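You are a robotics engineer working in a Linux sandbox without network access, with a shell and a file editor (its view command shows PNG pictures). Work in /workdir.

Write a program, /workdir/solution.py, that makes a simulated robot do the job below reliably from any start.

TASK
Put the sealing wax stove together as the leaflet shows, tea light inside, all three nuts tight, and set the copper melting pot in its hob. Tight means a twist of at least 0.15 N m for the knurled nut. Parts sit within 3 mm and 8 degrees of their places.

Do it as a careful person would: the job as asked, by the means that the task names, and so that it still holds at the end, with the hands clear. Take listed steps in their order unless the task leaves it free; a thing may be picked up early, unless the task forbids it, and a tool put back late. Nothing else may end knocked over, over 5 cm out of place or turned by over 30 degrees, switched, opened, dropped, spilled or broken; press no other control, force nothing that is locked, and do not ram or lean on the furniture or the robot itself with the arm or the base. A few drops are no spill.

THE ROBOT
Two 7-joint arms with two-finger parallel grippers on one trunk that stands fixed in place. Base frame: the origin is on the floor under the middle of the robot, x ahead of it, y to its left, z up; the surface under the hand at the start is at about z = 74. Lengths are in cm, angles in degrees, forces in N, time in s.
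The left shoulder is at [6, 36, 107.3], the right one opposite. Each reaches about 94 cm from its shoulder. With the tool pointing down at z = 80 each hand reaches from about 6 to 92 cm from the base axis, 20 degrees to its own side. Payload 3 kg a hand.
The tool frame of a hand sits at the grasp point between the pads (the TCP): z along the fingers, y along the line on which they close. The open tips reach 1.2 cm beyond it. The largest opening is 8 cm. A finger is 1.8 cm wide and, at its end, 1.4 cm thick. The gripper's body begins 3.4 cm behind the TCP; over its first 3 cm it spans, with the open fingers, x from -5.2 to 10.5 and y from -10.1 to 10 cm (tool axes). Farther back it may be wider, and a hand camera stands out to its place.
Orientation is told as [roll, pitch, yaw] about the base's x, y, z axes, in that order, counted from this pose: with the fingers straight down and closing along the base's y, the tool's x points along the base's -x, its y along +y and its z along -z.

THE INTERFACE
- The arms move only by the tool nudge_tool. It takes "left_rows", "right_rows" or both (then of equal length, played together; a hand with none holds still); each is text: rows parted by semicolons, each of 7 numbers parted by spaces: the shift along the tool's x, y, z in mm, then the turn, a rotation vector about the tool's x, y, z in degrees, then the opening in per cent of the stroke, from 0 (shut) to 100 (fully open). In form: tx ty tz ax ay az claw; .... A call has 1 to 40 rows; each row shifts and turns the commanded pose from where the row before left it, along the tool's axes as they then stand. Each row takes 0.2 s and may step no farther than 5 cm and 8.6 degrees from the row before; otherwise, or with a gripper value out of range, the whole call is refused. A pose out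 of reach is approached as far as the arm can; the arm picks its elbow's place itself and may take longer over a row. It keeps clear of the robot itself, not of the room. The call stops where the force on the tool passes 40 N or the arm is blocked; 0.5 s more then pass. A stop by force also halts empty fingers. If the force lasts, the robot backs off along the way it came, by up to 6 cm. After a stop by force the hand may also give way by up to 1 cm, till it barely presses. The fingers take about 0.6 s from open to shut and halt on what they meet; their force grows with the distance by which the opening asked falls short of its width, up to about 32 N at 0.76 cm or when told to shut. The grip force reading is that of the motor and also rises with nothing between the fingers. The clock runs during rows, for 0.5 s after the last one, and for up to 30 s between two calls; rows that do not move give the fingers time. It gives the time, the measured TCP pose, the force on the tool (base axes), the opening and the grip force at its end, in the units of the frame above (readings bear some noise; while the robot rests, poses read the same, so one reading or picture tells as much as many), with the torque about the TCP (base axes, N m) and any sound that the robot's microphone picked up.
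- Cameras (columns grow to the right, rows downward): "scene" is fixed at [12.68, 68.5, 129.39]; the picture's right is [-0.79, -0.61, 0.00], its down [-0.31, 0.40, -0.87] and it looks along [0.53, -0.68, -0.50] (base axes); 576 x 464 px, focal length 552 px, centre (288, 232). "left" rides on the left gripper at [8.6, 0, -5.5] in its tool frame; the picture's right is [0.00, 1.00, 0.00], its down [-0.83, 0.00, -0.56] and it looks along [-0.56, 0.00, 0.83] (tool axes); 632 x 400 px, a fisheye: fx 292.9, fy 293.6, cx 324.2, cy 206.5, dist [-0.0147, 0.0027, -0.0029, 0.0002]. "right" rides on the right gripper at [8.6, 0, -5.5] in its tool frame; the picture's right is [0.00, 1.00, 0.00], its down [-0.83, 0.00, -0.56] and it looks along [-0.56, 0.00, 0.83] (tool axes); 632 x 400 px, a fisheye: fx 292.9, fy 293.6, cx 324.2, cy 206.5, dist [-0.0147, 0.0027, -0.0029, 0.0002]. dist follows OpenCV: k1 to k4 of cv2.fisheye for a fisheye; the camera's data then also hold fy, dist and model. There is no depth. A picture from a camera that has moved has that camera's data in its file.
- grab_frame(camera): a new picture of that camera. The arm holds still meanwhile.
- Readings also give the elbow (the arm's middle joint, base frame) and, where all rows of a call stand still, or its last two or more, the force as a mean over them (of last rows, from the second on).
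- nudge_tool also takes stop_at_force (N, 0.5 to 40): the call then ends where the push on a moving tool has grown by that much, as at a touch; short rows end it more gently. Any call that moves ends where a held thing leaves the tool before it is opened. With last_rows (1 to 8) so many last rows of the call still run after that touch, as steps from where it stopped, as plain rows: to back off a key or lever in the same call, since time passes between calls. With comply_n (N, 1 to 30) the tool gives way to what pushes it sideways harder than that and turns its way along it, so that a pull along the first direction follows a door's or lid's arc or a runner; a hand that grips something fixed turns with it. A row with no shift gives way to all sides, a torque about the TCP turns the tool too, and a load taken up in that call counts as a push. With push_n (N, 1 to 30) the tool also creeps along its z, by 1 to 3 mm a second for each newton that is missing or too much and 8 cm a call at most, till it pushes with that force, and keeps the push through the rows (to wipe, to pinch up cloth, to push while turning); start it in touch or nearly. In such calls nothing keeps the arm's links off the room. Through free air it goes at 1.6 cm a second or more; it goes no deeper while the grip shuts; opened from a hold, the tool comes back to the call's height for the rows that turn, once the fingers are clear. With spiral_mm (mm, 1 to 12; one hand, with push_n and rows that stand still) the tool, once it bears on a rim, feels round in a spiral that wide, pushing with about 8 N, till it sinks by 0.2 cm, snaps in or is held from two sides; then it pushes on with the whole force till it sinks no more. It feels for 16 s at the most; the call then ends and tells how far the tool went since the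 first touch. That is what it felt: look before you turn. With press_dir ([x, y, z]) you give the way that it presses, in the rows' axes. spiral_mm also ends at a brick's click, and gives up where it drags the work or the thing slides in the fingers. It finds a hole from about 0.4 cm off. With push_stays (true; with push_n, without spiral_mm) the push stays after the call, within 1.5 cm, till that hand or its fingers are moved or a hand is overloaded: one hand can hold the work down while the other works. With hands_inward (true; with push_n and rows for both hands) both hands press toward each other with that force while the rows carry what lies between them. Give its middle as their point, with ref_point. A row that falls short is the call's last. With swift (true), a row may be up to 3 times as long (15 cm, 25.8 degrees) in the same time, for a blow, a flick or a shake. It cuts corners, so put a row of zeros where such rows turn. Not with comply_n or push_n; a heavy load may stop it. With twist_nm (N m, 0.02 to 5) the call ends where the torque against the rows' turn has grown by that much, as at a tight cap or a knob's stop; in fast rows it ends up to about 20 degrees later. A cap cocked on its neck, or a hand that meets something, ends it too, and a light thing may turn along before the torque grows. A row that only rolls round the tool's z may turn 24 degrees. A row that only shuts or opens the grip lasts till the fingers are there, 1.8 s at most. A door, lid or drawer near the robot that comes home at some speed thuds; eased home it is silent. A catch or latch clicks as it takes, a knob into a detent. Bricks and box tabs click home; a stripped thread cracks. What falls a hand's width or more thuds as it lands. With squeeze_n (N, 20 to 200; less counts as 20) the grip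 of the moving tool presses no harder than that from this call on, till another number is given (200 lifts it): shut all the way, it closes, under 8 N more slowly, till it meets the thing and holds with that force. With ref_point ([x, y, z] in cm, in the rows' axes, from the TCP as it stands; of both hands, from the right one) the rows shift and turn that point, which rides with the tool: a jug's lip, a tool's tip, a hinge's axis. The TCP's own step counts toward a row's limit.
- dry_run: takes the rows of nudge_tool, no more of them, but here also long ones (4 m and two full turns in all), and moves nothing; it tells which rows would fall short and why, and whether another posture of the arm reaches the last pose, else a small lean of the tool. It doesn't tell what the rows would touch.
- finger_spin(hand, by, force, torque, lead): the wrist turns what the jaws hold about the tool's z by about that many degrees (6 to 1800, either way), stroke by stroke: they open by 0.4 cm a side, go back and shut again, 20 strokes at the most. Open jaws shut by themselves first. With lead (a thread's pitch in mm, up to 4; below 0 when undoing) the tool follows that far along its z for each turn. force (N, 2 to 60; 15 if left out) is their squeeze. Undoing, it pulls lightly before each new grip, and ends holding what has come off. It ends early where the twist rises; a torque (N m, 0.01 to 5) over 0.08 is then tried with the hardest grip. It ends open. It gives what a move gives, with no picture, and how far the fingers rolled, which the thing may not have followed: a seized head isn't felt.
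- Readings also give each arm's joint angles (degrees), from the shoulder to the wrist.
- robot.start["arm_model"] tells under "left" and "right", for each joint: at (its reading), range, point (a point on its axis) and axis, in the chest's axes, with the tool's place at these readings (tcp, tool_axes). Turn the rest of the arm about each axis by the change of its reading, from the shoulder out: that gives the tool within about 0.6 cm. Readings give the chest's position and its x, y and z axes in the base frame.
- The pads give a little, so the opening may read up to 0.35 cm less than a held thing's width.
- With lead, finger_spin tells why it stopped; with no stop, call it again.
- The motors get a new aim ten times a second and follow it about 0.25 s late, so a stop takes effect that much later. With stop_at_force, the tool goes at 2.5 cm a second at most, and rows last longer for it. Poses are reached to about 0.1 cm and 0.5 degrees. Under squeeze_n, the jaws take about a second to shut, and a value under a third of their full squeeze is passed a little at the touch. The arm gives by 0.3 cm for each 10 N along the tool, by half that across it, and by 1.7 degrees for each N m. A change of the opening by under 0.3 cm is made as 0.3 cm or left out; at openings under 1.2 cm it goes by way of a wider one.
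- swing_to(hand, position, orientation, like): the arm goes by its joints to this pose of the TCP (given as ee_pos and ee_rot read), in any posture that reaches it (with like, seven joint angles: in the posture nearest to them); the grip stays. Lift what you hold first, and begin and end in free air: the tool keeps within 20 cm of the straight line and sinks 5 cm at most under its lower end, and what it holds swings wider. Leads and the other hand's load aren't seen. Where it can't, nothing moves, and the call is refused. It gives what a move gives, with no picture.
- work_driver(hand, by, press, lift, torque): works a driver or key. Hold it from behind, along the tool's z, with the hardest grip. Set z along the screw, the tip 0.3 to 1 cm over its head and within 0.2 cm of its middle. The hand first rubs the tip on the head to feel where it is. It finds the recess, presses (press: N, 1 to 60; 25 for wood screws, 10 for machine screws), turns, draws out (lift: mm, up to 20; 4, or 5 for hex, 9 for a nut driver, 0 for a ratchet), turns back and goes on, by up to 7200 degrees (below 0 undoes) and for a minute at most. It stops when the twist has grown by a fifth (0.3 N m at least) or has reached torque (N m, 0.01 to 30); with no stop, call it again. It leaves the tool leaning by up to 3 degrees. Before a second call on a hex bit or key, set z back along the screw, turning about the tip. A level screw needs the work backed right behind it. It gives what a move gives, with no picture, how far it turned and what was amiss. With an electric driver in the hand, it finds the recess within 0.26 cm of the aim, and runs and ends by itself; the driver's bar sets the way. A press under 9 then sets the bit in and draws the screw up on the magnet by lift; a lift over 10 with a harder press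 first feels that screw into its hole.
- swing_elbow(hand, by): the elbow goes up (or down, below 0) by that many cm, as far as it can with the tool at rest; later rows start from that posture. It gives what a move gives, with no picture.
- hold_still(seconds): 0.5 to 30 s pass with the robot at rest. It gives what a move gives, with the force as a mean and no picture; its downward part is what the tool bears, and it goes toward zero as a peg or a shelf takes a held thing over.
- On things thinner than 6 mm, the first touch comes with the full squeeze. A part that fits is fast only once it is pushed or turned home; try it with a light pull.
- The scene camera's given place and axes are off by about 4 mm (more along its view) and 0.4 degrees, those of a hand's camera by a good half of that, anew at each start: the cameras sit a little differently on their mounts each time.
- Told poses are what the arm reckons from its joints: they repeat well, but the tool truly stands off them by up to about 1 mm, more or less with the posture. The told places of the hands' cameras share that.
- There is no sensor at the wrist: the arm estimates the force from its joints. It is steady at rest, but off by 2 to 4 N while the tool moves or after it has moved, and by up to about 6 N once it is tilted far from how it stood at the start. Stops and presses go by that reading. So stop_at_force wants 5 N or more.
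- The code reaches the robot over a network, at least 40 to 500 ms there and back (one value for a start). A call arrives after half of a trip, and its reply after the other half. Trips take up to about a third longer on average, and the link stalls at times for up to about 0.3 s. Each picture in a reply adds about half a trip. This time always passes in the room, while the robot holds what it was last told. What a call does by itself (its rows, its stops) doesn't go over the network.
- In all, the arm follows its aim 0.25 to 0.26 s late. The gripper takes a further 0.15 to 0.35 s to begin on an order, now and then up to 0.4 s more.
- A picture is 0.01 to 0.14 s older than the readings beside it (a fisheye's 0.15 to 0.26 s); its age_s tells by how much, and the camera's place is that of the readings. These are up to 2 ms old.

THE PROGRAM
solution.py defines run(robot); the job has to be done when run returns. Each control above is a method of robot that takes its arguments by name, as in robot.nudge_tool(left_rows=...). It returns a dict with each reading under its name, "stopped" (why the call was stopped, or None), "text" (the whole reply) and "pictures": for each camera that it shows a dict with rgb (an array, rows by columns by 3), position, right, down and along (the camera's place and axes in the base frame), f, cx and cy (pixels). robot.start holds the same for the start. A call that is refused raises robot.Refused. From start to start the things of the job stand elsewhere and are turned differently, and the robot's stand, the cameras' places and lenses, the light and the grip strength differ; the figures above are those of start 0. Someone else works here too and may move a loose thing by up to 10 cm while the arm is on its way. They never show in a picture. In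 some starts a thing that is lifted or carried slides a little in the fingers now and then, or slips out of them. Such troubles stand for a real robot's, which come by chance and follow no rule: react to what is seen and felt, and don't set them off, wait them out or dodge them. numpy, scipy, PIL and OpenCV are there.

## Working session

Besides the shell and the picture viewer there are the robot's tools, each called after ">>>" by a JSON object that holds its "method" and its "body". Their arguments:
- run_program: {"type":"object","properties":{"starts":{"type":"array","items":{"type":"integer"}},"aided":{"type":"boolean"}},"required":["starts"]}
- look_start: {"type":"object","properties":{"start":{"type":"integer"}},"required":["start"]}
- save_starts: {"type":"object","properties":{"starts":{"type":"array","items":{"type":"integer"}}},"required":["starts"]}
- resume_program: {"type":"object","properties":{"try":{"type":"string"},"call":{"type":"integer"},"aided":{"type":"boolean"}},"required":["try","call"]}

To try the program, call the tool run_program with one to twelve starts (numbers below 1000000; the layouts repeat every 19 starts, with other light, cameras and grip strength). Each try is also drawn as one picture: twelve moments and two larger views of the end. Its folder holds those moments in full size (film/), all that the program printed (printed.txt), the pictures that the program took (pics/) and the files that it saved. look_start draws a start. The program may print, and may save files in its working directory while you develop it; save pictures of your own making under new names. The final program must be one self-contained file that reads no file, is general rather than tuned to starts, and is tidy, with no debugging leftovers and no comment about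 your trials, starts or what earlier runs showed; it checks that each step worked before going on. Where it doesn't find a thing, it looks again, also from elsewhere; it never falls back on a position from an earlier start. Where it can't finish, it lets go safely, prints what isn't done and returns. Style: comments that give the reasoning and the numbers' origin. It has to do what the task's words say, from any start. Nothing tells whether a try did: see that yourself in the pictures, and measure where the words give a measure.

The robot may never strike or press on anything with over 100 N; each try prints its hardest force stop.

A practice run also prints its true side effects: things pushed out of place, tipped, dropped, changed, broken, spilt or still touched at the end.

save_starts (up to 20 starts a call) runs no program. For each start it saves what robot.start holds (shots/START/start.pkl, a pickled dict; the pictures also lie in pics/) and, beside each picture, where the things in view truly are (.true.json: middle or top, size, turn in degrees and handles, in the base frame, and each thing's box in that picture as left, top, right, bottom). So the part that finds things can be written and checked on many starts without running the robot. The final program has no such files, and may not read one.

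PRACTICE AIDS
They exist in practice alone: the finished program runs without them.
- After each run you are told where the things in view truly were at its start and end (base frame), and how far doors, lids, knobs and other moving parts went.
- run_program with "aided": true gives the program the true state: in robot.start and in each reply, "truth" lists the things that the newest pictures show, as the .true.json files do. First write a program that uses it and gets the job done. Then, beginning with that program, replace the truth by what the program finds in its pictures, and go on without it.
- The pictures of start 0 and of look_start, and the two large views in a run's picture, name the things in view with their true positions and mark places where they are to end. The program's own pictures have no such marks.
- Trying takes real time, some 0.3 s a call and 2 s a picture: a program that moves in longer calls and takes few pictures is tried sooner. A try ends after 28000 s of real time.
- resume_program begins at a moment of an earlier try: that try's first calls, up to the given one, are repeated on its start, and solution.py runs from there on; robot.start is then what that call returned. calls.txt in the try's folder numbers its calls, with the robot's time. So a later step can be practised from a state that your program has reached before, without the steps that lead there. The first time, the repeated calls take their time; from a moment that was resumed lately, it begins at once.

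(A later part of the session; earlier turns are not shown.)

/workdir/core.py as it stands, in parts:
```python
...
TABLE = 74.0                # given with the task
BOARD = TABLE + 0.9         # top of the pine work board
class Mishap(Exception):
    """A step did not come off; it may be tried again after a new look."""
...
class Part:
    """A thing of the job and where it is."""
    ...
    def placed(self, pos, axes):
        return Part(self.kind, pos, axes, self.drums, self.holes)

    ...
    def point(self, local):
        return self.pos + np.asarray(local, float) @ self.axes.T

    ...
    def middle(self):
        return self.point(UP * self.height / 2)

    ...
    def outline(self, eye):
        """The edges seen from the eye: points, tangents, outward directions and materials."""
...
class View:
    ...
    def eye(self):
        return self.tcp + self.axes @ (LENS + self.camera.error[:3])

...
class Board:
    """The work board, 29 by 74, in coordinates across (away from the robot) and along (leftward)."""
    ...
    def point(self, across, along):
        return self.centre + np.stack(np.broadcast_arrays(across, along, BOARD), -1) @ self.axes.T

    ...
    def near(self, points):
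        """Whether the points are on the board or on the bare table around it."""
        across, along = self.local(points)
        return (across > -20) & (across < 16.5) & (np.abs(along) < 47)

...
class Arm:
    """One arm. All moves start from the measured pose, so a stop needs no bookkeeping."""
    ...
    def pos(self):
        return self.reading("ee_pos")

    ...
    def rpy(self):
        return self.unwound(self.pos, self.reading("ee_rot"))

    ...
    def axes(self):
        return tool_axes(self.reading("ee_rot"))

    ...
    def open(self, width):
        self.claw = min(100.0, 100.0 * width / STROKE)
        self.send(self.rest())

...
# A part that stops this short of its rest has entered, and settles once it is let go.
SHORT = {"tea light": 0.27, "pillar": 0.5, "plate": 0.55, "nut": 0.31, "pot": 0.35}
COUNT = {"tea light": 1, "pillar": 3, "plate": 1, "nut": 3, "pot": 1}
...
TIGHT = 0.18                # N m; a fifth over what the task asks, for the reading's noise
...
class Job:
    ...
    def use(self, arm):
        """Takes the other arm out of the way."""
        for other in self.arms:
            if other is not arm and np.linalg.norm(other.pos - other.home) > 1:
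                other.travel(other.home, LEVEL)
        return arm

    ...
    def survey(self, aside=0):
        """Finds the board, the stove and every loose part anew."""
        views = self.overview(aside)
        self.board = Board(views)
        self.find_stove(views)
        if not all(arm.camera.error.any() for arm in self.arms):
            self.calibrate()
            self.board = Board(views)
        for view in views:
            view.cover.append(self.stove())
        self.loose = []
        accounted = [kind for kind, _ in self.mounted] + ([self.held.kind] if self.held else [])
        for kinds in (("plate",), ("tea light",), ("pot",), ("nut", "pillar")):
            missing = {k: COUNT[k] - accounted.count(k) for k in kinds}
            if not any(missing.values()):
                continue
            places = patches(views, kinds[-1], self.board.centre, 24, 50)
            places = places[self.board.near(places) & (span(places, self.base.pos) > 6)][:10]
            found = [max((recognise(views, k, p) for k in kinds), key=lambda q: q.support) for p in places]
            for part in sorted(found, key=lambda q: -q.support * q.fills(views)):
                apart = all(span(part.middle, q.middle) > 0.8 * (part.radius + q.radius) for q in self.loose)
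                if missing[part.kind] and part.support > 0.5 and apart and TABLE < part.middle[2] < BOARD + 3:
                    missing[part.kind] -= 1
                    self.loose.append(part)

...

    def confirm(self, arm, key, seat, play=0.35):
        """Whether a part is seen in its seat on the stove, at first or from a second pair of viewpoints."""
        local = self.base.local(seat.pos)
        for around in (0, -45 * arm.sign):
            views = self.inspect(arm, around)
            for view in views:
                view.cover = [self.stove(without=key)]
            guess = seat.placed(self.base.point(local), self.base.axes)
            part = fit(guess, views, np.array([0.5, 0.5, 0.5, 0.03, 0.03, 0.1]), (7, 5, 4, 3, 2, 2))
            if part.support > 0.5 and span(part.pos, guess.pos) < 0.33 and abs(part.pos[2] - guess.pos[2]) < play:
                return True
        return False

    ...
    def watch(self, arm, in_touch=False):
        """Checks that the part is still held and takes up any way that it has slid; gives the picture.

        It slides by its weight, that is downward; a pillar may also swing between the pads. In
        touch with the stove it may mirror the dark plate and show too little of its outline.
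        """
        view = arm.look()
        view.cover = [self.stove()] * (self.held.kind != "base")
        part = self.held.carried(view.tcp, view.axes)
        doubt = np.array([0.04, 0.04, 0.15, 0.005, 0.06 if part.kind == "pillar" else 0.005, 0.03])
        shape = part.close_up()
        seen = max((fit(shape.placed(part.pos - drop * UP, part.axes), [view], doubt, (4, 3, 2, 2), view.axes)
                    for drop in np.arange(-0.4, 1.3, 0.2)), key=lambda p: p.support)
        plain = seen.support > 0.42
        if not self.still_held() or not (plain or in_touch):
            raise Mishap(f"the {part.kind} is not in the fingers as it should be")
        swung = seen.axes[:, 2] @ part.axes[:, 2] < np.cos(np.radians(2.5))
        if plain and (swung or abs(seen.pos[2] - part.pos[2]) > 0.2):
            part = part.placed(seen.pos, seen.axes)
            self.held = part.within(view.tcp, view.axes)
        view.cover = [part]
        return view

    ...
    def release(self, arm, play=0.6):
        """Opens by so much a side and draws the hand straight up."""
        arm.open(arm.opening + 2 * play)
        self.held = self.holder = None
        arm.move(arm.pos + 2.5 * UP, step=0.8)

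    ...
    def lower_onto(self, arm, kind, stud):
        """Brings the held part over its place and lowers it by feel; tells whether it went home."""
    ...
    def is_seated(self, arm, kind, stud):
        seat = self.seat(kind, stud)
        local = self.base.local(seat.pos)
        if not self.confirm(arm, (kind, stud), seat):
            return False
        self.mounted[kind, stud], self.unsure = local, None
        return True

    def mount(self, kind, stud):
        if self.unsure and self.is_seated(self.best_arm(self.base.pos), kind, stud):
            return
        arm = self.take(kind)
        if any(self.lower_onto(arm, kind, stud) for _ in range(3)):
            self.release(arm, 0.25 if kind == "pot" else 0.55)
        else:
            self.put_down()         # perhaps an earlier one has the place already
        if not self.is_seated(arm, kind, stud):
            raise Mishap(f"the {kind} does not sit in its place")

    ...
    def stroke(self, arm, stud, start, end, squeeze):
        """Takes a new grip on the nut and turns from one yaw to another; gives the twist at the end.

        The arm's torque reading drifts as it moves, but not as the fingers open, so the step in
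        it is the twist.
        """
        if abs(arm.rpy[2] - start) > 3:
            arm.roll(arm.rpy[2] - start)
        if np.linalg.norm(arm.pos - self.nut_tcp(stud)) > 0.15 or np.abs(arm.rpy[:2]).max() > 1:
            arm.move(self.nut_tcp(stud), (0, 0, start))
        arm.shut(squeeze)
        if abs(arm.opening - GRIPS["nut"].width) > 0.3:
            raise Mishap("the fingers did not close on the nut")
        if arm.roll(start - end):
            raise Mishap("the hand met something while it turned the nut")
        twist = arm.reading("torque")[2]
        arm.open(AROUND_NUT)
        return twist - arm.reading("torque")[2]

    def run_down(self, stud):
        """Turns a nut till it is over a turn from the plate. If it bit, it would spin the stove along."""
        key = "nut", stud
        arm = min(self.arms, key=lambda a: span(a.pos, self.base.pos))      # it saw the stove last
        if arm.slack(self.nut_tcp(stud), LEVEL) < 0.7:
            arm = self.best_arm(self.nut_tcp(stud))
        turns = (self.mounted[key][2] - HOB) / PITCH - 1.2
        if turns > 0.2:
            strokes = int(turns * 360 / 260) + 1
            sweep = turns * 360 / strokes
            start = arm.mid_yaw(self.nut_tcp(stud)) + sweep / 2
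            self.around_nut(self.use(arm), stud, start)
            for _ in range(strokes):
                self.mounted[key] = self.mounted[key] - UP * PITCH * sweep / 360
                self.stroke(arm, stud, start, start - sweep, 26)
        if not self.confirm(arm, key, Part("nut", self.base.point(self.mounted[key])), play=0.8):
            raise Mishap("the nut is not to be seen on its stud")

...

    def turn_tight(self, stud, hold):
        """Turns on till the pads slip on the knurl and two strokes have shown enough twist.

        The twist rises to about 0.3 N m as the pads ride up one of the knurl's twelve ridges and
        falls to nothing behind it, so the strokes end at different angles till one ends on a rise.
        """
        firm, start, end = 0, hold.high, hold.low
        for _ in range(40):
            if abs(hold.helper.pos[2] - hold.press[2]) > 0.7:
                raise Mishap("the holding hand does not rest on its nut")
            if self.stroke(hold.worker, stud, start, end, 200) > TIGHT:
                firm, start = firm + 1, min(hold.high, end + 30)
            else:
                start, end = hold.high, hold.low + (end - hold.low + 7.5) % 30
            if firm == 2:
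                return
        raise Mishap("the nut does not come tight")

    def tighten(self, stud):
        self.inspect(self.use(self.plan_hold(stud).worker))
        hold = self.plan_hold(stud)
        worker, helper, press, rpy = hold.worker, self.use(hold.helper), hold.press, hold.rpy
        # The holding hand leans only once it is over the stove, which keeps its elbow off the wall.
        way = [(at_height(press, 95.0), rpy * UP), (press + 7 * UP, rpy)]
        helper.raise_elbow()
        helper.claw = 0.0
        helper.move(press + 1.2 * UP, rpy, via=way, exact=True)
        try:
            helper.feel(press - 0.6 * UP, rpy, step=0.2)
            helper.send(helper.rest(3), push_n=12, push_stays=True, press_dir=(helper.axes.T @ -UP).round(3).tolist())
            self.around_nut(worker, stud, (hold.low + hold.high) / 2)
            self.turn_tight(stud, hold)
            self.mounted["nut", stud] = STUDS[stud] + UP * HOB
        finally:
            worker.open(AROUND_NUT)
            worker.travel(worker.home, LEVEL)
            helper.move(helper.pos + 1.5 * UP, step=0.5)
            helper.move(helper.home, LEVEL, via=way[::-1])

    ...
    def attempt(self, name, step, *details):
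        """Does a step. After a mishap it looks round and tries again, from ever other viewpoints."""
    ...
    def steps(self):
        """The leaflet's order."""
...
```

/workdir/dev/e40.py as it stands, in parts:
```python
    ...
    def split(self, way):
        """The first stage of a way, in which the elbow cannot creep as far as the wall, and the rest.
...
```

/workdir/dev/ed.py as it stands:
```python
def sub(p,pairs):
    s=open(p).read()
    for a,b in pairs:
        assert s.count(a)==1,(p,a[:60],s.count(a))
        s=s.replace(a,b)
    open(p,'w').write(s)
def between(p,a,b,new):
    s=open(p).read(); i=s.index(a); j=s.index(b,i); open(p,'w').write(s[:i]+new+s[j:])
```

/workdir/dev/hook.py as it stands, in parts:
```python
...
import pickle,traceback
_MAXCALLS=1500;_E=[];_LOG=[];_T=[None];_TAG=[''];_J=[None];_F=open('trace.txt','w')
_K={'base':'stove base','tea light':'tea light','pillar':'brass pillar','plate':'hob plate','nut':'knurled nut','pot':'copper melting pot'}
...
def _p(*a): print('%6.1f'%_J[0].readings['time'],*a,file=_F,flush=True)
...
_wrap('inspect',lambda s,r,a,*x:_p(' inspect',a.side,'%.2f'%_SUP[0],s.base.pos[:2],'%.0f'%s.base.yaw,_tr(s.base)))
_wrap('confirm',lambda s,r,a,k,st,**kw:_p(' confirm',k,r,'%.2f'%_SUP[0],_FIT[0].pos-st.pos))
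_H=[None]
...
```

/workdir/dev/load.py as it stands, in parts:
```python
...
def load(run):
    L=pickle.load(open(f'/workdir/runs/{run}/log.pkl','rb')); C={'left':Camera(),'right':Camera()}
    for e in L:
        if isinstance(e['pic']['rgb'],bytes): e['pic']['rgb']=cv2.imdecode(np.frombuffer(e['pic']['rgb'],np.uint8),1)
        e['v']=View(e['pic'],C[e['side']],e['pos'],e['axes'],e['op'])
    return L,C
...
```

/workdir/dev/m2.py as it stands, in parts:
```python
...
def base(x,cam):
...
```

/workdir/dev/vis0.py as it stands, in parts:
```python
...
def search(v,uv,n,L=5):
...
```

```bash
cd /workdir && cat dev/mess.py | head -60; cat build.sh; cat dev/ed.py; cat dev/mont.py
```

```text
# ======== development only: lays parts down badly on purpose, to practise standing them up
def _flip(p,z):
    c=p.point(UP*z); ax=p.axes@np.diag([1,-1,-1]); return p.placed(c-ax@(UP*z),ax)
def _mess(job,kind,goes):
    part=min([p for p in job.loose if p.kind==kind],key=lambda p:span(p.pos,np.array([62,0,0.])))
    w=Job.watch
    try:
      for go in range(goes):
        arm=job.best_arm(part.middle); job.examine(arm,part); sp=job.free_spots(arm,part)
        Job.watch=lambda s,a:None
        if kind=='pillar':
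            g=job.choose_grasp(arm,part,(0,-8,-16)); job.pick(arm,part,g)
            true=job.held; c=true.point(UP*3.5); ax=rotation([0,np.radians(-35),0])@true.axes
            if upright_pitch(true.placed(c,ax))[0]<0: ax=rotation([0,np.radians(35),0])@true.axes
            job.held=true.placed(c-ax@(UP*3.5),ax); ob=np.array(job.obstacles())
            job.stand(arm,[s for s in sp if (span(ob,s)-ob[:,3]).min()>5 and job.board.inset(s)>4])
        elif kind=='plate': (job.pick(arm,part,job.choose_grasp(arm,part,(0,))),job.stand(arm,[job.board.point(*(np.array(RACK)+d))+0.75*UP for d in ((7.5,1),(0,6))]))
        else:
            z={'nut':0.9,'pot':1.5,'tea light':0.77}[kind]
            fake=_flip(part,z); job.loose.remove(part); g=job.choose_grasp(arm,fake,ANY_PITCH); job.loose.append(part)
            if g is None: raise Mishap('no mess grasp')
            job.pick(arm,part,g); job.held=_flip(job.held,z); job.stand(arm,sp)
        part=job.loose[-1]
    finally: Job.watch=w
def _run(robot):
    job=Job(robot); job.attempt('base',job.set_base)
    for kind,goes in _PLAN(robot):
        _p('#### mess',kind,goes,'call',robot.n)
        try: _mess(job,kind,goes)
        except Mishap as m: print('mess failed',kind,m)
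        _p('#### mend',kind,'call',robot.n)
        try:
            job.raise_hands(); job.survey(); job.put_down()
            _p('truth',[(t['name'],t['centre'],t['tilt']) for t in _T[0] if t['name']==_K[kind]])
            for _ in range(3):
                if any(p.tilt>8 for p in job.loose): job.attempt('stand up',job.set_base,tries=2); job.survey()
            job.attempt('take',job.take,kind,tries=2); job.put_down()
        except (GiveUp,Mishap) as m: print('mend failed',kind,m)
    job.use(None)
def _PLAN(robot): return [('pillar',1),('plate',1),('nut',2),('pillar',1)]
_cg=Job.choose_grasp;_ONCE=[1]
def _cgo(s,arm,part,pitches):
    if part.kind=='pillar' and part.tilt>45 and _ONCE[0]: _ONCE[0]=0; pitches=(0,8)
    return _cg(s,arm,part,pitches)
Job.choose_grasp=_cgo
#!/bin/sh
cd /workdir; cat src/a_head.py src/b_vision.py src/c_arm.py src/d_plan.py src/e_job.py > core.py
if [ "$1" = final ]; then cp core.py solution.py; else cat core.py dev/hook.py > solution.py; fi
python -m py_compile solution.py; wc -l core.py
def sub(p,pairs):
    s=open(p).read()
    for a,b in pairs:
        assert s.count(a)==1,(p,a[:60],s.count(a))
        s=s.replace(a,b)
    open(p,'w').write(s)
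def between(p,a,b,new):
    s=open(p).read(); i=s.index(a); j=s.index(b,i); open(p,'w').write(s[:i]+new+s[j:])
import sys,cv2,numpy as np,glob
def mont(files,out,cols=3,scale=1.0,crop=None,label=True):
    ims=[]
    for f in files:
        im=cv2.imread(f) if isinstance(f,str) else f
        if crop: im=im[crop[1]:crop[3],crop[0]:crop[2]]
        im=cv2.resize(im,None,fx=scale,fy=scale,interpolation=cv2.INTER_CUBIC if scale>1 else cv2.INTER_AREA)
        if label and isinstance(f,str): cv2.putText(im,f.split('/')[-1][:-4],(3,14),0,0.5,(0,255,255),1)
        ims.append(im)
    H=max(i.shape[0] for i in ims);W=max(i.shape[1] for i in ims)
    ims=[np.pad(i,((0,H-i.shape[0]),(0,W-i.shape[1]),(0,0))) for i in ims]
    while len(ims)%cols: ims.append(ims[0]*0)
    cv2.imwrite(out,np.vstack([np.hstack(ims[i:i+cols]) for i in range(0,len(ims),cols)]))
if __name__=='__main__':
    crop=eval(sys.argv[4]) if sys.argv[4]!='-' else None
    mont(sys.argv[5:],sys.argv[1],int(sys.argv[2]),float(sys.argv[3]),crop)
```

```bash
cd /workdir && P=runs/032_start74/pics; python dev/mont.py pics/p74.png 4 1.3 "(200,130,450,400)" $P/172_right.png $P/179_right.png $P/185_right.png $P/187_right.png $P/193_right.png $P/220_right.png $P/225_right.png $P/259_right.png $P/279_right.png $P/322_right.png $P/328_right.png $P/334_right.png
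```

```text
(no output)
```

View /workdir/pics/p74.png

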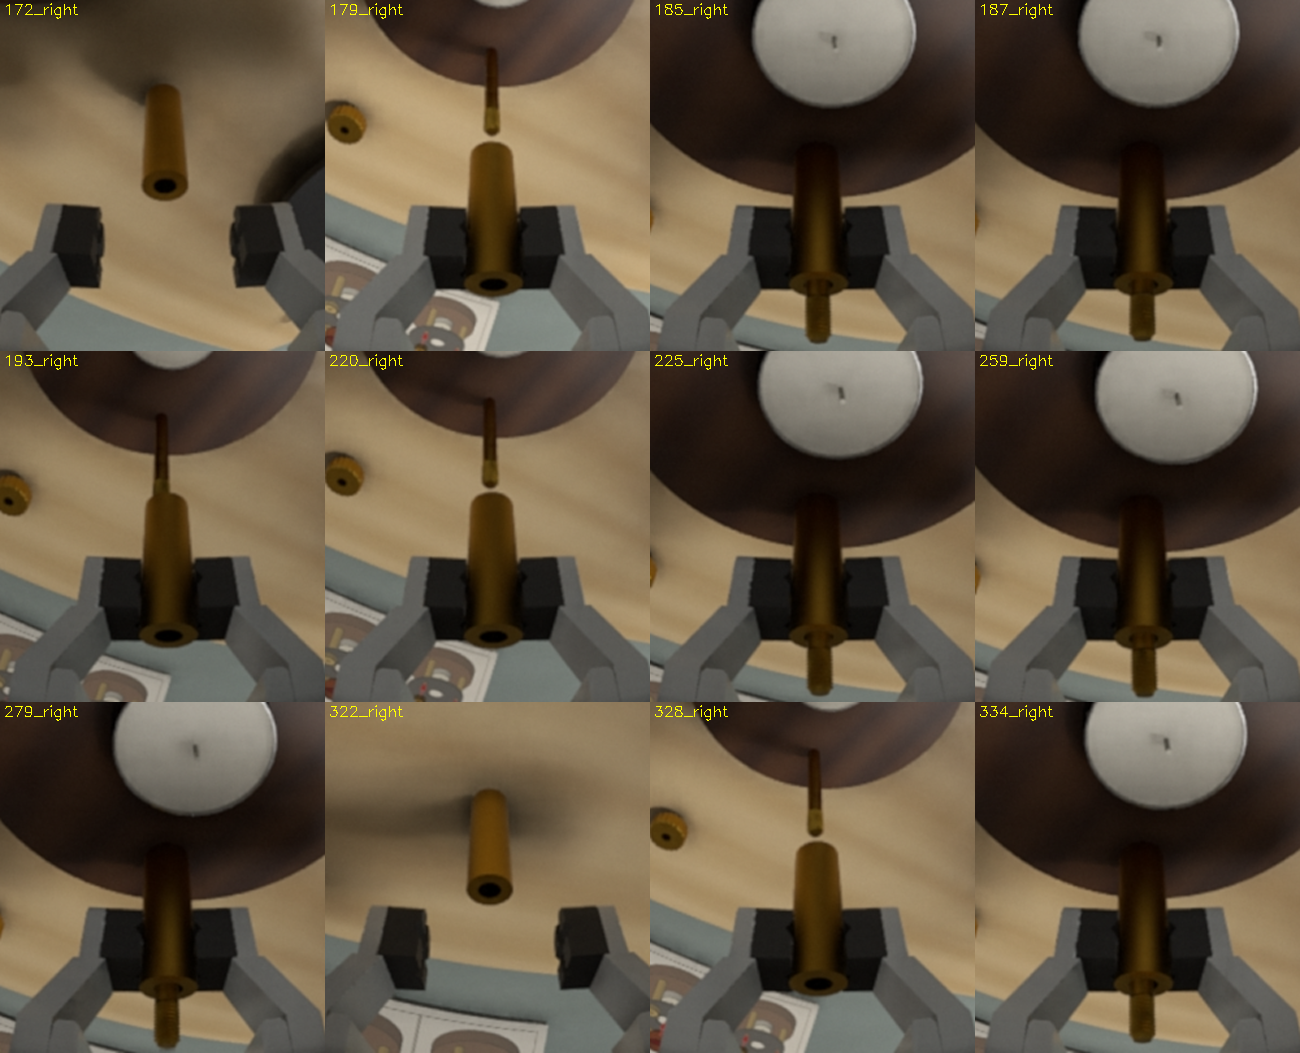

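```bash
cd /workdir && for f in runs/0{17,18,26,31,33}*/trace.txt; do awk -v f=$(dirname $f | sed 's/runs.//') '/==/{step=$3" "$4} /SLIDE/{print f, step, (prev~/feel True/?"TOUCH":"air"), $0} {prev=$0}' $f; done | cut -c1-170; echo; for f in runs/0{18,26,31,33}*/trace.txt; do awk '/==/{step=$3} /lowered True/{print step,$NF}' $f; done | sort | awk '{a[$1]=a[$1]" "$2} END{for(k in a)print k,a[k]}'
```

```text
017_start29 tea light air  403.2  watch pic 73 op 3.64 SLIDE [-0.04 -0.01  0.51] err [0.14 0.08 0.  ] tilt 1/1
017_start31 tea light air  281.8  watch pic 47 op 3.63 SLIDE [-0.05  0.    0.3 ] err [0.1  0.07 0.01] tilt 0/1
017_start31 tea light air  422.6  watch pic 69 op 3.63 SLIDE [-0.07  0.    0.23] err [ 0.12  0.1  -0.01] tilt 1/1
017_start34 hob plate TOUCH  377.9  watch pic 67 op 4.32 SLIDE [ 0.02 -0.05 -0.36] err [ 0.01 -0.04  0.19] tilt 2/3 dyaw -0.5
017_start37 pillar 3 air  473.4  watch pic 83 op 1.38 SLIDE [ 0.01 -0.01 -0.21] err [-0.02 -0.04  0.15] tilt 0/0
018_start47 pillar 2 air  239.1  watch pic 44 op 1.36 SLIDE [-0.    0.   -0.26] err [-0.07 -0.03  0.24] tilt 0/1
018_start47 nut 2 air  463.9  watch pic 73 op 2.40 SLIDE [-0.03 -0.03 -0.21] err [-0.03 -0.09  0.19] tilt 0/0
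018_start48 pillar 1 TOUCH  274.0  watch pic 52 op 1.31 SLIDE [ 0.13  0.   -0.16] err [ 0.06 -0.01  0.18] tilt 3/0
018_start48 pillar 2 air  307.5  watch pic 58 op 1.38 SLIDE [ 0.02 -0.01 -0.23] err [ 0.03 -0.01  0.1 ] tilt 0/0
018_start48 nut 1 air  531.9  watch pic 97 op 2.36 SLIDE [-0.11  0.01  0.32] err [0.09 0.14 0.07] tilt 0/0
018_start56 tea light TOUCH  267.0  watch pic 38 op 3.64 SLIDE [0.02 0.02 0.27] err [-0.02  0.05  0.1 ] tilt 0/0
018_start56 pillar 1 air  306.8  watch pic 44 op 1.30 SLIDE [-0.01  0.01 -0.21] err [ 0.04 -0.06  0.14] tilt 1/0
026_start58 pillar 2 air  299.0  watch pic 53 op 1.26 SLIDE [0.01 0.01 0.93] err [-0.01  0.06  0.1 ] tilt 1/1
026_start60 nut 2 TOUCH  809.5  watch pic 133 op 2.36 SLIDE [-0.03  0.01 -0.2 ] err [0.09 0.03 0.1 ] tilt 0/0
026_start60 nut 2 air  927.3  watch pic 153 op 2.38 SLIDE [-0.09 -0.05 -0.3 ] err [-0.03 -0.06  0.18] tilt 0/3
026_start63 pillar 1 air  155.7  watch pic 28 op 1.36 SLIDE [ 0.05  0.   -0.22] err [-0.04 -0.07  0.15] tilt 1/0
026_start63 pillar 2 air  205.0  watch pic 37 op 1.40 SLIDE [-0.1   0.01  0.02] err [ 0.03 -0.13 -0.01] tilt 3/0
031_start50 pillar 1 TOUCH  300.5  watch pic 49 op 1.41 SLIDE [-0.12 -0.03 -0.26] err [0.   0.02 0.2 ] tilt 3/0
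031_start50 hob plate TOUCH  424.7  watch pic 70 op 4.37 SLIDE [ 0.01 -0.02 -0.34] err [-0.08 -0.05  0.2 ] tilt 1/3 dyaw -0.9
031_start50 hob plate air  527.8  watch pic 89 op 4.33 SLIDE [-0.05  0.    0.37] err [-0.06 -0.06  0.09] tilt 1/1 dyaw 0.2
031_start50 hob plate TOUCH  601.2  watch pic 103 op 4.37 SLIDE [-0.03 -0.01 -0.22] err [0.05 0.01 0.27] tilt 0/3 dyaw 0.2
031_start63 pillar 1 air  146.6  watch pic 26 op 1.36 SLIDE [ 0.13  0.01 -0.15] err [-0.05 -0.03  0.18] tilt 3/0
033_start75 tea light TOUCH  275.4  watch pic 39 op 3.61 SLIDE [0.   0.02 0.29] err [-0.02  0.01  0.14] tilt 0/6

melting  -0.08 -0.08 -0.09 -0.09 -0.09 -0.09 -0.10 -0.11 -0.11 -0.11 -0.11 -0.11 -0.11 -0.12 -0.13 -0.14 -0.15 0.16
hob  -0.00 -0.05 0.01 0.02 0.03 0.03 0.04 0.04 0.05 0.05 0.05 0.05 0.07 0.07 0.08 0.09 0.09 0.14 0.24 0.26 0.26 0.46
pillar  -0.00 -0.00 -0.00 -0.00 -0.01 -0.01 -0.01 -0.01 -0.01 -0.01 -0.01 -0.01 -0.01 -0.01 -0.02 -0.02 -0.02 -0.02 -0.02 -0.02 -0.02 -0.03 -0.03 -0.04 -0.05 -0.06 0.00 0.00 0.00 0.00 0.00 0.00 0.00 0.01 0.01 0.01 0.01 0.01 0.01 0.01 0.02 0.02 0.02 0.02 0.02 0.02 0.02 0.02 0.03 0.03 0.03 0.03 0.03 0.03 0.03 0.04 0.05 0.05 0.07 0.08 0.13 0.15 0.15 0.18 0.22 0.24
nut  -0.00 -0.00 -0.00 -0.00 -0.00 -0.00 -0.01 -0.01 -0.02 -0.02 -0.02 -0.02 -0.02 -0.02 -0.02 -0.02 -0.02 -0.02 -0.03 -0.03 -0.03 -0.03 -0.03 -0.03 -0.03 -0.03 -0.04 -0.04 -0.05 -0.05 -0.05 -0.06 -0.06 0.00 0.00 0.01 0.01 0.01 0.01 0.01 0.01 0.01 0.01 0.01 0.01 0.01 0.01 0.01 0.02 0.02 0.02 0.03 0.03 0.03 0.03 0.03 0.04 0.06 0.20
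tea  -0.00 -0.00 -0.01 -0.01 -0.01 -0.01 -0.01 -0.02 -0.02 -0.02 -0.04 0.00 0.01 0.01 0.02 0.02 0.02 0.03 0.04 0.05 0.10 0.11 0.25
```

```bash
cd /workdir && python - <<'E'
import sys; sys.path.insert(0,'dev')
from ed import *
J='src/e_job.py'
sub(J,[
('''SHORT = {"tea light": 0.27, "pillar": 0.5, "plate": 0.55, "nut": 0.31, "pot": 0.35}''',
 '''SHORT = {"tea light": 0.27, "pillar": 0.33, "plate": 0.3, "nut": 0.31, "pot": 0.35}'''),
('''                if missing[part.kind] and part.support > 0.5 and apart and TABLE < part.middle[2] < BOARD + 3:
''','''                likely = part.support > 0.5 and self.board.near(part.middle) and TABLE < part.middle[2] < BOARD + 3
                if missing[part.kind] and apart and likely:
'''),
('''        It slides by its weight, that is downward; a pillar may also swing between the pads. In
        touch with the stove it may mirror the dark plate and show too little of its outline.
''','''        It slides by its weight, so only downward; a pillar may also swing between the pads. In
        touch with the stove it mirrors the dark parts there, and may show too little of its outline.
'''),
('''        swung = seen.axes[:, 2] @ part.axes[:, 2] < np.cos(np.radians(2.5))
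        if plain and (swung or abs(seen.pos[2] - part.pos[2]) > 0.2):
            part = part.placed(seen.pos, seen.axes)
''','''        swung = not in_touch and seen.axes[:, 2] @ part.axes[:, 2] < np.cos(np.radians(4.5))
        if plain and (swung or seen.pos[2] < part.pos[2] - 0.2):
            part = part.placed(seen.pos, seen.axes if swung else part.axes)
'''),
('''        if abs(arm.rpy[2] - start) > 3:
''','''        if abs(arm.rpy[2] - start) > 1.5:
'''),
])
between(J,'    def turn_tight(','    def tighten(','''    def turn_tight(self, stud, hold):
        """Turns the nut home with long strokes, and proves its twist with short ones.

        Once it is home the pads slip over the knurl's twelve ridges. The twist is greatest, 0.25 N m
        or more, just as they start up a ridge; so the short strokes go step by step over a whole one.
        """
        def twist(start, end):
            if abs(hold.helper.pos[2] - hold.press[2]) > 0.7:
                raise Mishap("the holding hand does not rest on its nut")
            return self.stroke(hold.worker, stud, start, end, 200)

        for angle in (540, 180, 180, 180, 180):
            for _ in range(int(np.ceil(angle / (hold.high - hold.low)))):
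                twist(hold.high, hold.low)
            for start in hold.low + np.arange(36, 0, -3):
                if all(twist(start, start - 3) > TIGHT for _ in range(2)):
                    twist(hold.high, hold.low)      # as far as the pads can take it
                    return
        raise Mishap("the nut does not come tight")

''')
E
./build.sh; grep -n "" runs/033_start79/calls.txt | sed -n '222,232p'
python - <<'E'
import pickle,numpy as np
L=pickle.load(open('/workdir/runs/033_start79/log.pkl','rb'))
e=L[63]; r=[x for x in L[:63] if x['side']=='right'][-1]
b=[t for t in L[0]['truth'] if t['name']=='stove work board']; print(b, e['call'])
def lit(x): return 'np.array(%r)'%np.round(np.array(x,float),5).tolist()
open('/workdir/dev/res79.py','w').write(f'''
def _run(robot):
    job=Job(robot); l,r=job.arms
    l.camera.error={lit(e['err'])}; l.camera.pine={lit(e['pine'])}.astype(np.float32)
    r.camera.error={lit(r['err'])}; r.camera.pine={lit(r['pine'])}.astype(np.float32)
    job.board=Board.__new__(Board); job.board.centre=np.array([69.4,-12.6,0]); job.board.axes=np.eye(3)
    job.base=Part('base',{lit(e['base'][0])},{lit(e['base'][1])}); job.site=job.base.pos
    job.mounted={{{', '.join('%r:%s'%(k,lit(v)) for k,v in e['mounted'].items())}}}
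    job.held=Part('plate',{lit(e['held'][1])},{lit(e['held'][2])}); job.holder=l; l.claw=0.0
    _feel=Arm.feel
    print('home' if any(job.lower_onto(l,'plate',0) for _ in range(3)) else 'not home')
    job.release(l,0.55); print(job.is_seated(l,'plate',0))
''')
E
cat core.py dev/hook.py dev/res79.py > solution.py; python -m py_compile solution.py
```

```text
1485 core.py
222:222 356.9 s nudge_tool
223:223 358.0 s nudge_tool
224:224 358.1 s grab_frame
225:225 359.4 s nudge_tool
226:226 360.4 s nudge_tool
227:227 363.3 s nudge_tool
228:228 363.5 s grab_frame
229:229 365.1 s nudge_tool
230:230 365.2 s grab_frame
231:231 366.4 s nudge_tool
232:232 368.3 s nudge_tool
[{'name': 'stove work board', 'centre': [69.4, -12.6, 75.1], 'size': [74.0, 29.0, 2.3], 'yaw': -90.0, 'tilt': 0, 'foot_top_z': [74.0, 76.3]}] 224
```

>>> {"method": "resume_program", "body": {"try": "033_start79", "call": 224, "aided": true}}

```text
start 79: the program ran to its end; ended at 391 s after 26 calls; force stops 0; side effects: none; picture: runs/036_start79/film.png
truly, at the start (base frame, cm): stove base middle [64.9, -9.7, 79.0], turned 78.0 degrees; tea light middle [63.2, -44.0, 75.7], turned -90.0 degrees; brass pillar middle [72.1, 11.3, 77.2], turned -115.0 degrees; brass pillar middle [59.3, 15.2, 77.2], turned -16.0 degrees; brass pillar middle [53.6, 13.1, 76.3], turned 172.0 degrees; hob plate middle [63.3, 5.4, 76.5], turned -90.0 degrees; copper melting pot middle [73.2, -47.0, 76.2], turned 96.0 degrees; knurled nut middle [64.9, -24.4, 75.6], turned -136.0 degrees; knurled nut middle [63.5, -30.8, 75.6], turned 17.0 degrees; knurled nut middle [76.8, -29.6, 75.6], turned -164.0 degrees; stove work board middle [69.4, -12.6, 75.1], turned -90.0 degrees
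truly, at the end (base frame, cm): stove base middle [61.7, -11.6, 79.0], turned 79.0 degrees; tea light middle [61.8, -11.6, 77.4], turned -87.0 degrees; brass pillar middle [64.7, -8.2, 79.4], turned -132.0 degrees; brass pillar middle [63.2, -16.0, 79.4], turned -27.0 degrees; brass pillar middle [57.3, -10.7, 79.4], turned 158.0 degrees; hob plate middle [61.7, -11.7, 81.9], turned -41.0 degrees; copper melting pot middle [73.2, -47.0, 76.2], turned 96.0 degrees; knurled nut middle [64.9, -24.4, 75.6], turned -136.0 degrees; knurled nut middle [63.5, -30.8, 75.6], turned 17.0 degrees; knurled nut middle [76.8, -29.6, 75.6], turned -164.0 degrees; stove work board middle [69.4, -12.6, 75.1], turned -90.0 degrees; stove leaflet middle [99.8, -7.7, 87.3], turned -89.0 degrees
home
True
min right elbow y -37.3 at call 1; swings 0
```

>>> {"method": "resume_program", "body": {"try": "033_start79", "call": 230, "aided": true}}

```text
start 79: the program ran to its end; ended at 384 s after 15 calls; force stops 0; side effects: none; picture: runs/037_start79/film.png
truly, at the start (base frame, cm): stove base middle [64.9, -9.7, 79.0], turned 78.0 degrees; tea light middle [63.2, -44.0, 75.7], turned -90.0 degrees; brass pillar middle [72.1, 11.3, 77.2], turned -115.0 degrees; brass pillar middle [59.3, 15.2, 77.2], turned -16.0 degrees; brass pillar middle [53.6, 13.1, 76.3], turned 172.0 degrees; hob plate middle [63.3, 5.4, 76.5], turned -90.0 degrees; copper melting pot middle [73.2, -47.0, 76.2], turned 96.0 degrees; knurled nut middle [64.9, -24.4, 75.6], turned -136.0 degrees; knurled nut middle [63.5, -30.8, 75.6], turned 17.0 degrees; knurled nut middle [76.8, -29.6, 75.6], turned -164.0 degrees; stove work board middle [69.4, -12.6, 75.1], turned -90.0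 degrees
truly, at the end (base frame, cm): stove base middle [61.8, -11.6, 79.0], turned 79.0 degrees; tea light middle [61.8, -11.6, 77.4], turned -87.0 degrees; brass pillar middle [64.8, -8.2, 79.4], turned -132.0 degrees; brass pillar middle [63.2, -16.0, 79.4], turned -27.0 degrees; brass pillar middle [57.3, -10.7, 79.4], turned 158.0 degrees; hob plate middle [61.8, -11.5, 81.9], turned -41.0 degrees; copper melting pot middle [73.2, -47.0, 76.2], turned 96.0 degrees; knurled nut middle [64.9, -24.4, 75.6], turned -136.0 degrees; knurled nut middle [63.5, -30.8, 75.6], turned 17.0 degrees; knurled nut middle [76.8, -29.6, 75.6], turned -164.0 degrees; stove work board middle [69.4, -12.6, 75.1], turned -90.0 degrees; stove leaflet middle [99.8, -7.7, 87.3], turned -89.0 degrees
home
True
min right elbow y -37.3 at call 1; swings 0
```

```bash
cd /workdir && for d in runs/036* runs/037*; do echo $d; cut -c1-170 $d/trace.txt; done
```

```text
runs/036_start79
 359.7  watch pic 0 op 4.37  err [-0.   -0.05  0.06] tilt 0/0 dyaw -0.5
 359.7  locate 0.66 err [ 0.07 -0.01  0.05] tilt 0/0 dyaw -0.4
 362.2   #5 STOP row 12 (left hand): fo 
 365.1   feel True left 0.70 [-0.6  0.6 -0.1] [-0.24  0.    0.24]
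 365.1  watch pic 1 op 4.37  err [-0.02  0.03  0.05] tilt 0/0 dyaw -0.5
 365.1   #7 STOP row 4 (left hand): for 
 366.9   feel True left 0.60 [-1.1  0.4 -0.4] [-0.17 -0.04  0.13]
 366.9  watch pic 2 op 4.37  err [-0.04  0.01  0.05] tilt 0/0 dyaw -0.5
 372.0   #13 STOP row 8 (left hand): for 
 374.1   feel True left 1.80 [-0.4  1.2 -0.3] [-0.37  0.02  0.02]
 374.1  watch pic 3 op 4.37  err [-0.02 -0.02  0.05] tilt 0/0 dyaw -0.5
 379.1   #19 STOP row 12 (left hand): fo 
 382.4   feel True left 0.29 [-0.4  1.4  0.4] [-0.16  0.17  0.16]
 382.4  watch pic 4 op 4.37  err [-0.05  0.02  0.05] tilt 0/0 dyaw -0.5
 382.4  lowered True [60.5  -8.2  82.25] [ 0.  -0.4 18.5] high 0.05
 390.7  inspect left 0.82 [ 61.65 -11.66] 49 err [-0.05 -0.06  0.05] tilt 0/0 dyaw 0.3
 390.7  confirm ('plate', 0) True 0.74 [-0.12 -0.08  0.1 ]
runs/037_start79
 368.8  watch pic 0 op 4.37  err [-0.02 -0.05  0.02] tilt 0/0 dyaw -0.3
 368.8  locate 0.65 err [0.04 0.01 0.05] tilt 0/0 dyaw -0.3
 372.3   #8 STOP row 12 (left hand): fo 
 375.6   feel True left 0.29 [-0.6 -0.1  0.4] [-0.05  0.04  0.05]
 375.6  watch pic 1 op 4.37  err [ 0.03 -0.04  0.02] tilt 0/0 dyaw -0.3
 375.6  lowered True [60.67 -8.17 82.25] [ 0.4 -0.5 18.7] high 0.02
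 384.2  inspect left 0.83 [ 61.78 -11.54] 49 err [-0.02  0.06  0.05] tilt 0/0 dyaw -0.4
 384.2  confirm ('plate', 0) True 0.75 [-0.03  0.04  0.08]
```

```bash
cd /workdir && sed -n '/== hob plate/,/== nut 1/p' runs/031_start50/trace.txt | grep -v STOP | cut -c1-150 | head -64
```

```text
 395.1 == hob plate call 256
 395.1   elbow left [30.21, 25.21, 126.3]
 401.7  examine left plate [68.78 20.42 76.39] err [-0.02  0.02  0.09] tilt 0/0 dyaw 0.1
 401.7  pick plate [70.6  23.59 76.9 ] [  0.     0.   -29.89]
 413.3  picked, hover support 0.89
 418.2  watch pic 69 op 4.33  err [-0.05 -0.05  0.13] tilt 0/0 dyaw -0.3
 418.2  locate 0.89 err [-0.03 -0.03  0.05] tilt 0/0 dyaw 1.6
 424.7   feel True left 0.28 [-0.4  0.5  2.1] [ 0.02 -0.2  -0.05]
 424.7  watch pic 70 op 4.37 SLIDE [ 0.01 -0.02 -0.34] err [-0.08 -0.05  0.2 ] tilt 1/3 dyaw -0.9
 426.4   feel True left 0.57 [-1.7 -0.5  1.2] [-0.02 -0.35 -0.06]
 426.4  watch pic 71 op 4.33  err [-0.07  0.02  0.2 ] tilt 0/1 dyaw -1.1
 433.2   feel True left 2.01 [ 0.8  0.7 -0.7] [-0.08 -0.1  -0.01]
 433.2  watch pic 72 op 4.33  err [-0.07  0.01  0.27] tilt 0/2 dyaw -0.6
 440.6   feel True left 0.72 [ 0.7 -0.8 -2.9] [ 0.02 -0.14  0.04]
 440.6  watch pic 73 op 4.33  err [ 0.   -0.04  0.17] tilt 0/2 dyaw -1.3
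 442.6   feel True left 0.56 [ 0.1 -0.7 -1.8] [-0.08 -0.12  0.01]
 442.6  watch pic 74 op 4.33  err [-0.02  0.    0.24] tilt 0/2 dyaw -1.2
 447.2   feel True left 2.02 [-1.3  0.6  0.3] [-0.01 -0.19 -0.07]
 447.2  watch pic 75 op 4.33  err [-0.04 -0.05  0.28] tilt 0/2 dyaw -1.2
 453.8   feel True left 2.03 [0.3 0.  1.8] [-0.05 -0.09 -0.11]
 453.8  watch pic 76 op 4.33  err [-0.02 -0.05  0.29] tilt 0/2 dyaw -0.7
 455.4  lowered False [69.63  1.97 84.73] [  1.    0.2 -54. ] high 2.84
 458.8  watch pic 77 op 4.33  err [-0.04  0.03  0.22] tilt 0/2 dyaw -0.7
 458.8  locate 0.90 err [-0.05 -0.01  0.05] tilt 0/0 dyaw 0.6
 464.1   feel True left 1.96 [-2.5 -0.1  0.9] [ 0.   -0.4  -0.14]
 464.1  watch pic 78 op 4.33  err [-0.04 -0.04  0.21] tilt 0/1 dyaw -0.5
 470.6   feel True left 1.99 [-0.6 -1.1  0.8] [ 0.04 -0.24 -0.03]
 470.6  watch pic 79 op 4.33  err [-0.08 -0.02  0.25] tilt 0/2 dyaw -0.7
 477.1   feel True left 2.02 [ 1.2 -1.1 -0.1] [ 0.07 -0.13 -0.1 ]
 477.1  watch pic 80 op 4.33  err [-0.04 -0.05  0.17] tilt 0/1 dyaw -0.4
 481.9   feel True left 1.96 [-1.6  1.3 -0.6] [-0.07 -0.36 -0.03]
 481.9  watch pic 81 op 4.33  err [-0.03  0.04  0.21] tilt 1/2 dyaw -0.5
 486.7   feel True left 1.92 [-1.9  0.7  0.3] [-0.24 -0.26 -0.08]
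 486.7  watch pic 82 op 4.33  err [-0.08  0.03  0.27] tilt 0/2 dyaw -1.0
 488.3  lowered False [69.58  2.12 84.75] [  0.9   0.  -52.1] high 2.87
 490.5  watch pic 83 op 4.33  err [-0.03 -0.01  0.25] tilt 0/2 dyaw -0.3
 490.5  locate 0.89 err [-0.05 -0.03  0.05] tilt 0/0 dyaw 0.6
 495.8   feel True left 1.88 [ 0.2  0.7 -1.3] [-0.21 -0.06 -0.06]
 495.8  watch pic 84 op 4.33  err [0.   0.01 0.25] tilt 0/2 dyaw -0.5
 502.5   feel True left 2.03 [-0.2  1.6  0.2] [-0.15 -0.27 -0.06]
 502.5  watch pic 85 op 4.33  err [-0.04  0.    0.19] tilt 0/1 dyaw -1.0
 509.0   feel True left 1.99 [-0.2  2.3  2.1] [-0.24 -0.17 -0.03]
 509.0  watch pic 86 op 4.33  err [-0.05 -0.02  0.24] tilt 0/1 dyaw -1.1
 515.6   feel True left 1.79 [ 1.  -0.4  0.4] [ 0.09 -0.05 -0.1 ]
 515.6  watch pic 87 op 4.33  err [-0.05 -0.05  0.24] tilt 0/1 dyaw -0.5
 521.4   feel True left 1.97 [ 0.6 -0.6 -0.6] [ 0.1  -0.17 -0.04]
 521.4  watch pic 88 op 4.37  err [-0.03  0.03  0.3 ] tilt 0/2 dyaw -0.5
 523.0  lowered False [69.63  1.98 84.77] [  0.8   0.3 -52.2] high 2.89
 527.8  watch pic 89 op 4.33 SLIDE [-0.05  0.    0.37] err [-0.06 -0.06  0.09] tilt 1/1 dyaw 0.2
 531.6   feel True left 0.41 [ 0.1 -0.1 -0.7] [-0.07 -0.05 -0.01]
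 534.5  stood at [71.36 22.66 79.35]
 537.7   elbow left [30.51, 25.29, 126.09]
 541.8  inspect left 0.86 [66.87 -0.07] 98 err [-0.03  0.03  0.05] tilt 0/0 dyaw 0.9
 547.6  inspect left 0.92 [66.85 -0.07] 98 err [-0.05  0.03  0.05] tilt 0/0 dyaw 0.9
 547.6  confirm ('plate', 0) False 0.11 [ 0.19 -0.12 -0.04]
 547.6 !! MISHAP in mount the plate does not sit in its place pic 93 call 383 [(array([66.29, -1.4 , 92.04]), array([   0. ,   -0.2, -115.4]), 5.55), 
 547.6   elbow left [29.72, 25.5, 127.09]
 560.9 survey pla(68,20|0.86) pot(78,-32|0.94) nut(62,-17|0.87) nut(62,-25|0.87) nut(81,12|0.76)
 576.2  examine left plate [68.43 20.42 76.35] err [0.04 0.02 0.05] tilt 0/0 dyaw 0.2
 576.2  pick plate [68.96 16.8  76.85] [0.   0.   8.21]
 576.2   elbow left [28.7, 33.58, 130.68]
 588.7  picked, hover support 0.86
 593.4  watch pic 101 op 4.33  err [ 0.04 -0.01  0.06] tilt 0/1 dyaw -0.2
 593.4  locate 0.71 err [-0.    0.03  0.05] tilt 0/0 dyaw 1.1
```

```bash
cd /workdir && python - <<'E'
import sys; sys.path.insert(0,'dev')
from ed import *
J='src/e_job.py'
sub(J,[
('''        if not self.confirm(arm, (kind, stud), seat):
            return False
''','''        # A plate may wedge on its studs a little high; the nuts will press it down.
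        if not self.confirm(arm, (kind, stud), seat, 0.7 if kind == "plate" else 0.35):
            return False
'''),
('def confirm(self, arm, key, seat, play=0.35):','def confirm(self, arm, key, seat, play):'),
('Part("nut", self.base.point(self.mounted[key])), play=0.8)','Part("nut", self.base.point(self.mounted[key])), 0.8)'),
('for _ in range(3)):\n            self.release','for _ in range(2)):\n            self.release'),
])
sub('dev/hook.py',[("lambda s,r,a,k,st,**kw:_p(' confirm'","lambda s,r,a,k,st,*x,**kw:_p(' confirm'"),('_MAXCALLS=1500','_MAXCALLS=2500')])
s=open('dev/res79.py').read()
s=s[:s.index("    job.held=")]+'''    job.unsure=('plate',0); l.claw=68.0
    job.survey()
    for step in job.steps()[5:]: job.attempt(*step)
    job.use(None); print('done')
'''
open('dev/res79b.py','w').write(s)
E
./build.sh; cat core.py dev/hook.py dev/res79b.py > solution.py; python -m py_compile solution.py
```

```text
1486 core.py
```

>>> {"method": "resume_program", "body": {"try": "033_start79", "call": 240, "aided": true}}

```text
start 79: the program ran to its end; ended at 1217 s after 557 calls; force stops 0; side effects: none; picture: runs/038_start79/film.png
truly, at the start (base frame, cm): stove base middle [64.9, -9.7, 79.0], turned 78.0 degrees; tea light middle [63.2, -44.0, 75.7], turned -90.0 degrees; brass pillar middle [72.1, 11.3, 77.2], turned -115.0 degrees; brass pillar middle [59.3, 15.2, 77.2], turned -16.0 degrees; brass pillar middle [53.6, 13.1, 76.3], turned 172.0 degrees; hob plate middle [63.3, 5.4, 76.5], turned -90.0 degrees; copper melting pot middle [73.2, -47.0, 76.2], turned 96.0 degrees; knurled nut middle [64.9, -24.4, 75.6], turned -136.0 degrees; knurled nut middle [63.5, -30.8, 75.6], turned 17.0 degrees; knurled nut middle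 [76.8, -29.6, 75.6], turned -164.0 degrees; stove work board middle [69.4, -12.6, 75.1], turned -90.0 degrees
truly, at the end (base frame, cm): stove base middle [61.8, -11.7, 79.0], turned 75.0 degrees; tea light middle [61.8, -11.6, 77.4], turned -91.0 degrees; brass pillar middle [65.1, -8.5, 79.4], turned -135.0 degrees; brass pillar middle [63.0, -16.0, 79.4], turned -32.0 degrees; brass pillar middle [57.4, -10.4, 79.4], turned 154.0 degrees; hob plate middle [61.8, -11.6, 81.9], turned -45.0 degrees; copper melting pot middle [61.8, -11.6, 82.5], turned 96.0 degrees; knurled nut middle [65.1, -8.4, 82.8], turned 153.0 degrees; knurled nut middle [57.4, -10.4, 82.8], turned 25.0 degrees; knurled nut middle [63.0, -16.1, 82.8], turned -173.0 degrees; stove work board middle [69.5, -12.6, 75.1], turned -90.0 degrees; blue tape gun middle [71.3, 65.7, 76.9], turned 5.0 degrees
done
min right elbow y -37.5 at call 226; swings 7
```

```bash
cd /workdir && cat > dev/tw.sh <<'E'
#!/bin/sh
# twist readings of a traced run, one line per nut
sed -n '/== tightening nut 1/,$p' runs/$1/trace.txt | grep -E "stroke|== tight|!!" | awk '/stroke/{printf "%s/%s(%s) ",$3,$5,$(NF-2); next}{print ""; print substr($0,1,90)}' | grep -v '^$'
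E
chmod +x dev/tw.sh; grep -E "confirm|!!|survey|== " runs/038*/trace.txt | cut -c1-140; dev/tw.sh 038_start79; python - <<'E'
import pickle
L=pickle.load(open('/workdir/runs/038_start79/log.pkl','rb'))
print([(round(e['t']),t['centre'][2]) for e in L for t in e['truth'] or [] if t['name']=='hob plate'][::3])
E
```

```text
 393.0 survey pot(73,-47|0.95) nut(63,-31|0.92) nut(77,-30|0.80) nut(65,-24|0.74)
 393.0 == hob plate call 10
 421.0  confirm ('plate', 0) True 0.74 [0.11 0.03 0.5 ]
 421.0 == nut 1 call 15
 476.5  confirm ('nut', 0) True 0.81 [-0.09 -0.11  0.09]
 476.5 == running down nut 1 call 55
 554.2  confirm ('nut', 0) True 0.83 [-0.01 -0.04  0.11]
 554.2 == nut 2 call 94
 593.3  confirm ('nut', 1) True 0.78 [-0.05  0.04  0.07]
 593.3 == running down nut 2 call 121
 666.0  confirm ('nut', 1) True 0.77 [-0.01 -0.12  0.12]
 666.0 == nut 3 call 158
 703.2  confirm ('nut', 2) True 0.84 [-0.02  0.    0.14]
 703.2 == running down nut 3 call 183
 777.7  confirm ('nut', 2) True 0.80 [ 0.02 -0.06  0.07]
 777.7 == tightening nut 1 call 223
 912.2 == tightening nut 2 call 326
1051.0 == tightening nut 3 call 435
1173.0 == melting pot call 529
1211.5  confirm ('pot', 0) True 0.86 [-0.12  0.04  0.13]
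 777.7 == tightening nut 1 call 223
80/-0.04(99) 80/0.06(19) 80/-0.01(299) 80/-0.01(218) 80/-0.01(138) 80/-0.06(78) 80/0.08(78) 3/0.19(78) 3/0.12(78) 3/0.04(78) 3/0.05(78) 3/0.01(78) 3/0.17(78) 3/0.33(78) 3/0.34(78) 80/0.05(78) 
 912.2 == tightening nut 2 call 326
70/-0.06(335) 70/-0.04(265) 70/-0.02(195) 70/-0.01(125) 70/0.00(54) 70/0.08(344) 70/-0.10(311) 70/-0.01(311) 3/0.22(310) 3/0.17(310) 3/0.09(310) 3/0.15(310) 3/-0.03(310) 3/0.02(310) 3/0.20(310) 3/0.20(310) 70/0.25(310) 
1051.0 == tightening nut 3 call 435
70/-0.03(139) 70/-0.02(69) 70/-0.05(358) 70/0.05(288) 70/-0.02(218) 70/-0.02(147) 70/-0.07(113) 70/0.05(112) 3/0.02(113) 3/0.07(113) 3/0.21(113) 3/0.13(113) 3/0.25(112) 3/0.24(112) 70/-0.11(112) 
[(384, 82.3), (393, 82.3), (423, 82.3), (447, 82.3), (468, 81.9), (551, 81.9), (561, 81.9), (584, 81.9), (662, 81.9), (672, 81.9), (694, 81.9), (774, 81.9), (792, 81.9), (1055, 81.9), (1182, 81.9), (1203, 81.9)]
```

```bash
cd /workdir && ./build.sh && awk 'length>120' core.py | wc -l && cat > dev/sum.py <<'E'
"""One line per traced run: final errors of the parts and what went wrong on the way."""
import sys,glob,re,pickle,numpy as np
for d in sorted(glob.glob(f'/workdir/runs/{sys.argv[1]}_*')):
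    T=open(d+'/trace.txt').read().split('\n')
    step='';out=[];n=0;strokes=[];feels=0
    for l in T:
        if ' == ' in l:
            if step.startswith('tight'): strokes.append(n)
            if feels>3 and step!='base': out.append(f'{step}: {feels} feels')
            step=l.split('== ')[1].split(' call')[0]; n=feels=0
        n+='stroke' in l; feels+=' feel ' in l
        if '!!' in l: out.append(f'{step}: '+l.split('MISHAP in ')[1].split(' pic')[0])
        if 'SLIDE' in l: out.append(f'{step}: '+l[l.index('SLIDE'):])
        if 'confirm' in l and ' False ' in l: out.append(l.strip())
        if re.search('thud|crack|click',l): out.append(l.strip())
    print(d.split('/')[-1],'strokes',strokes)
    for o in out: print('    ',o[:150])
E
```

```text
1486 core.py
0
```

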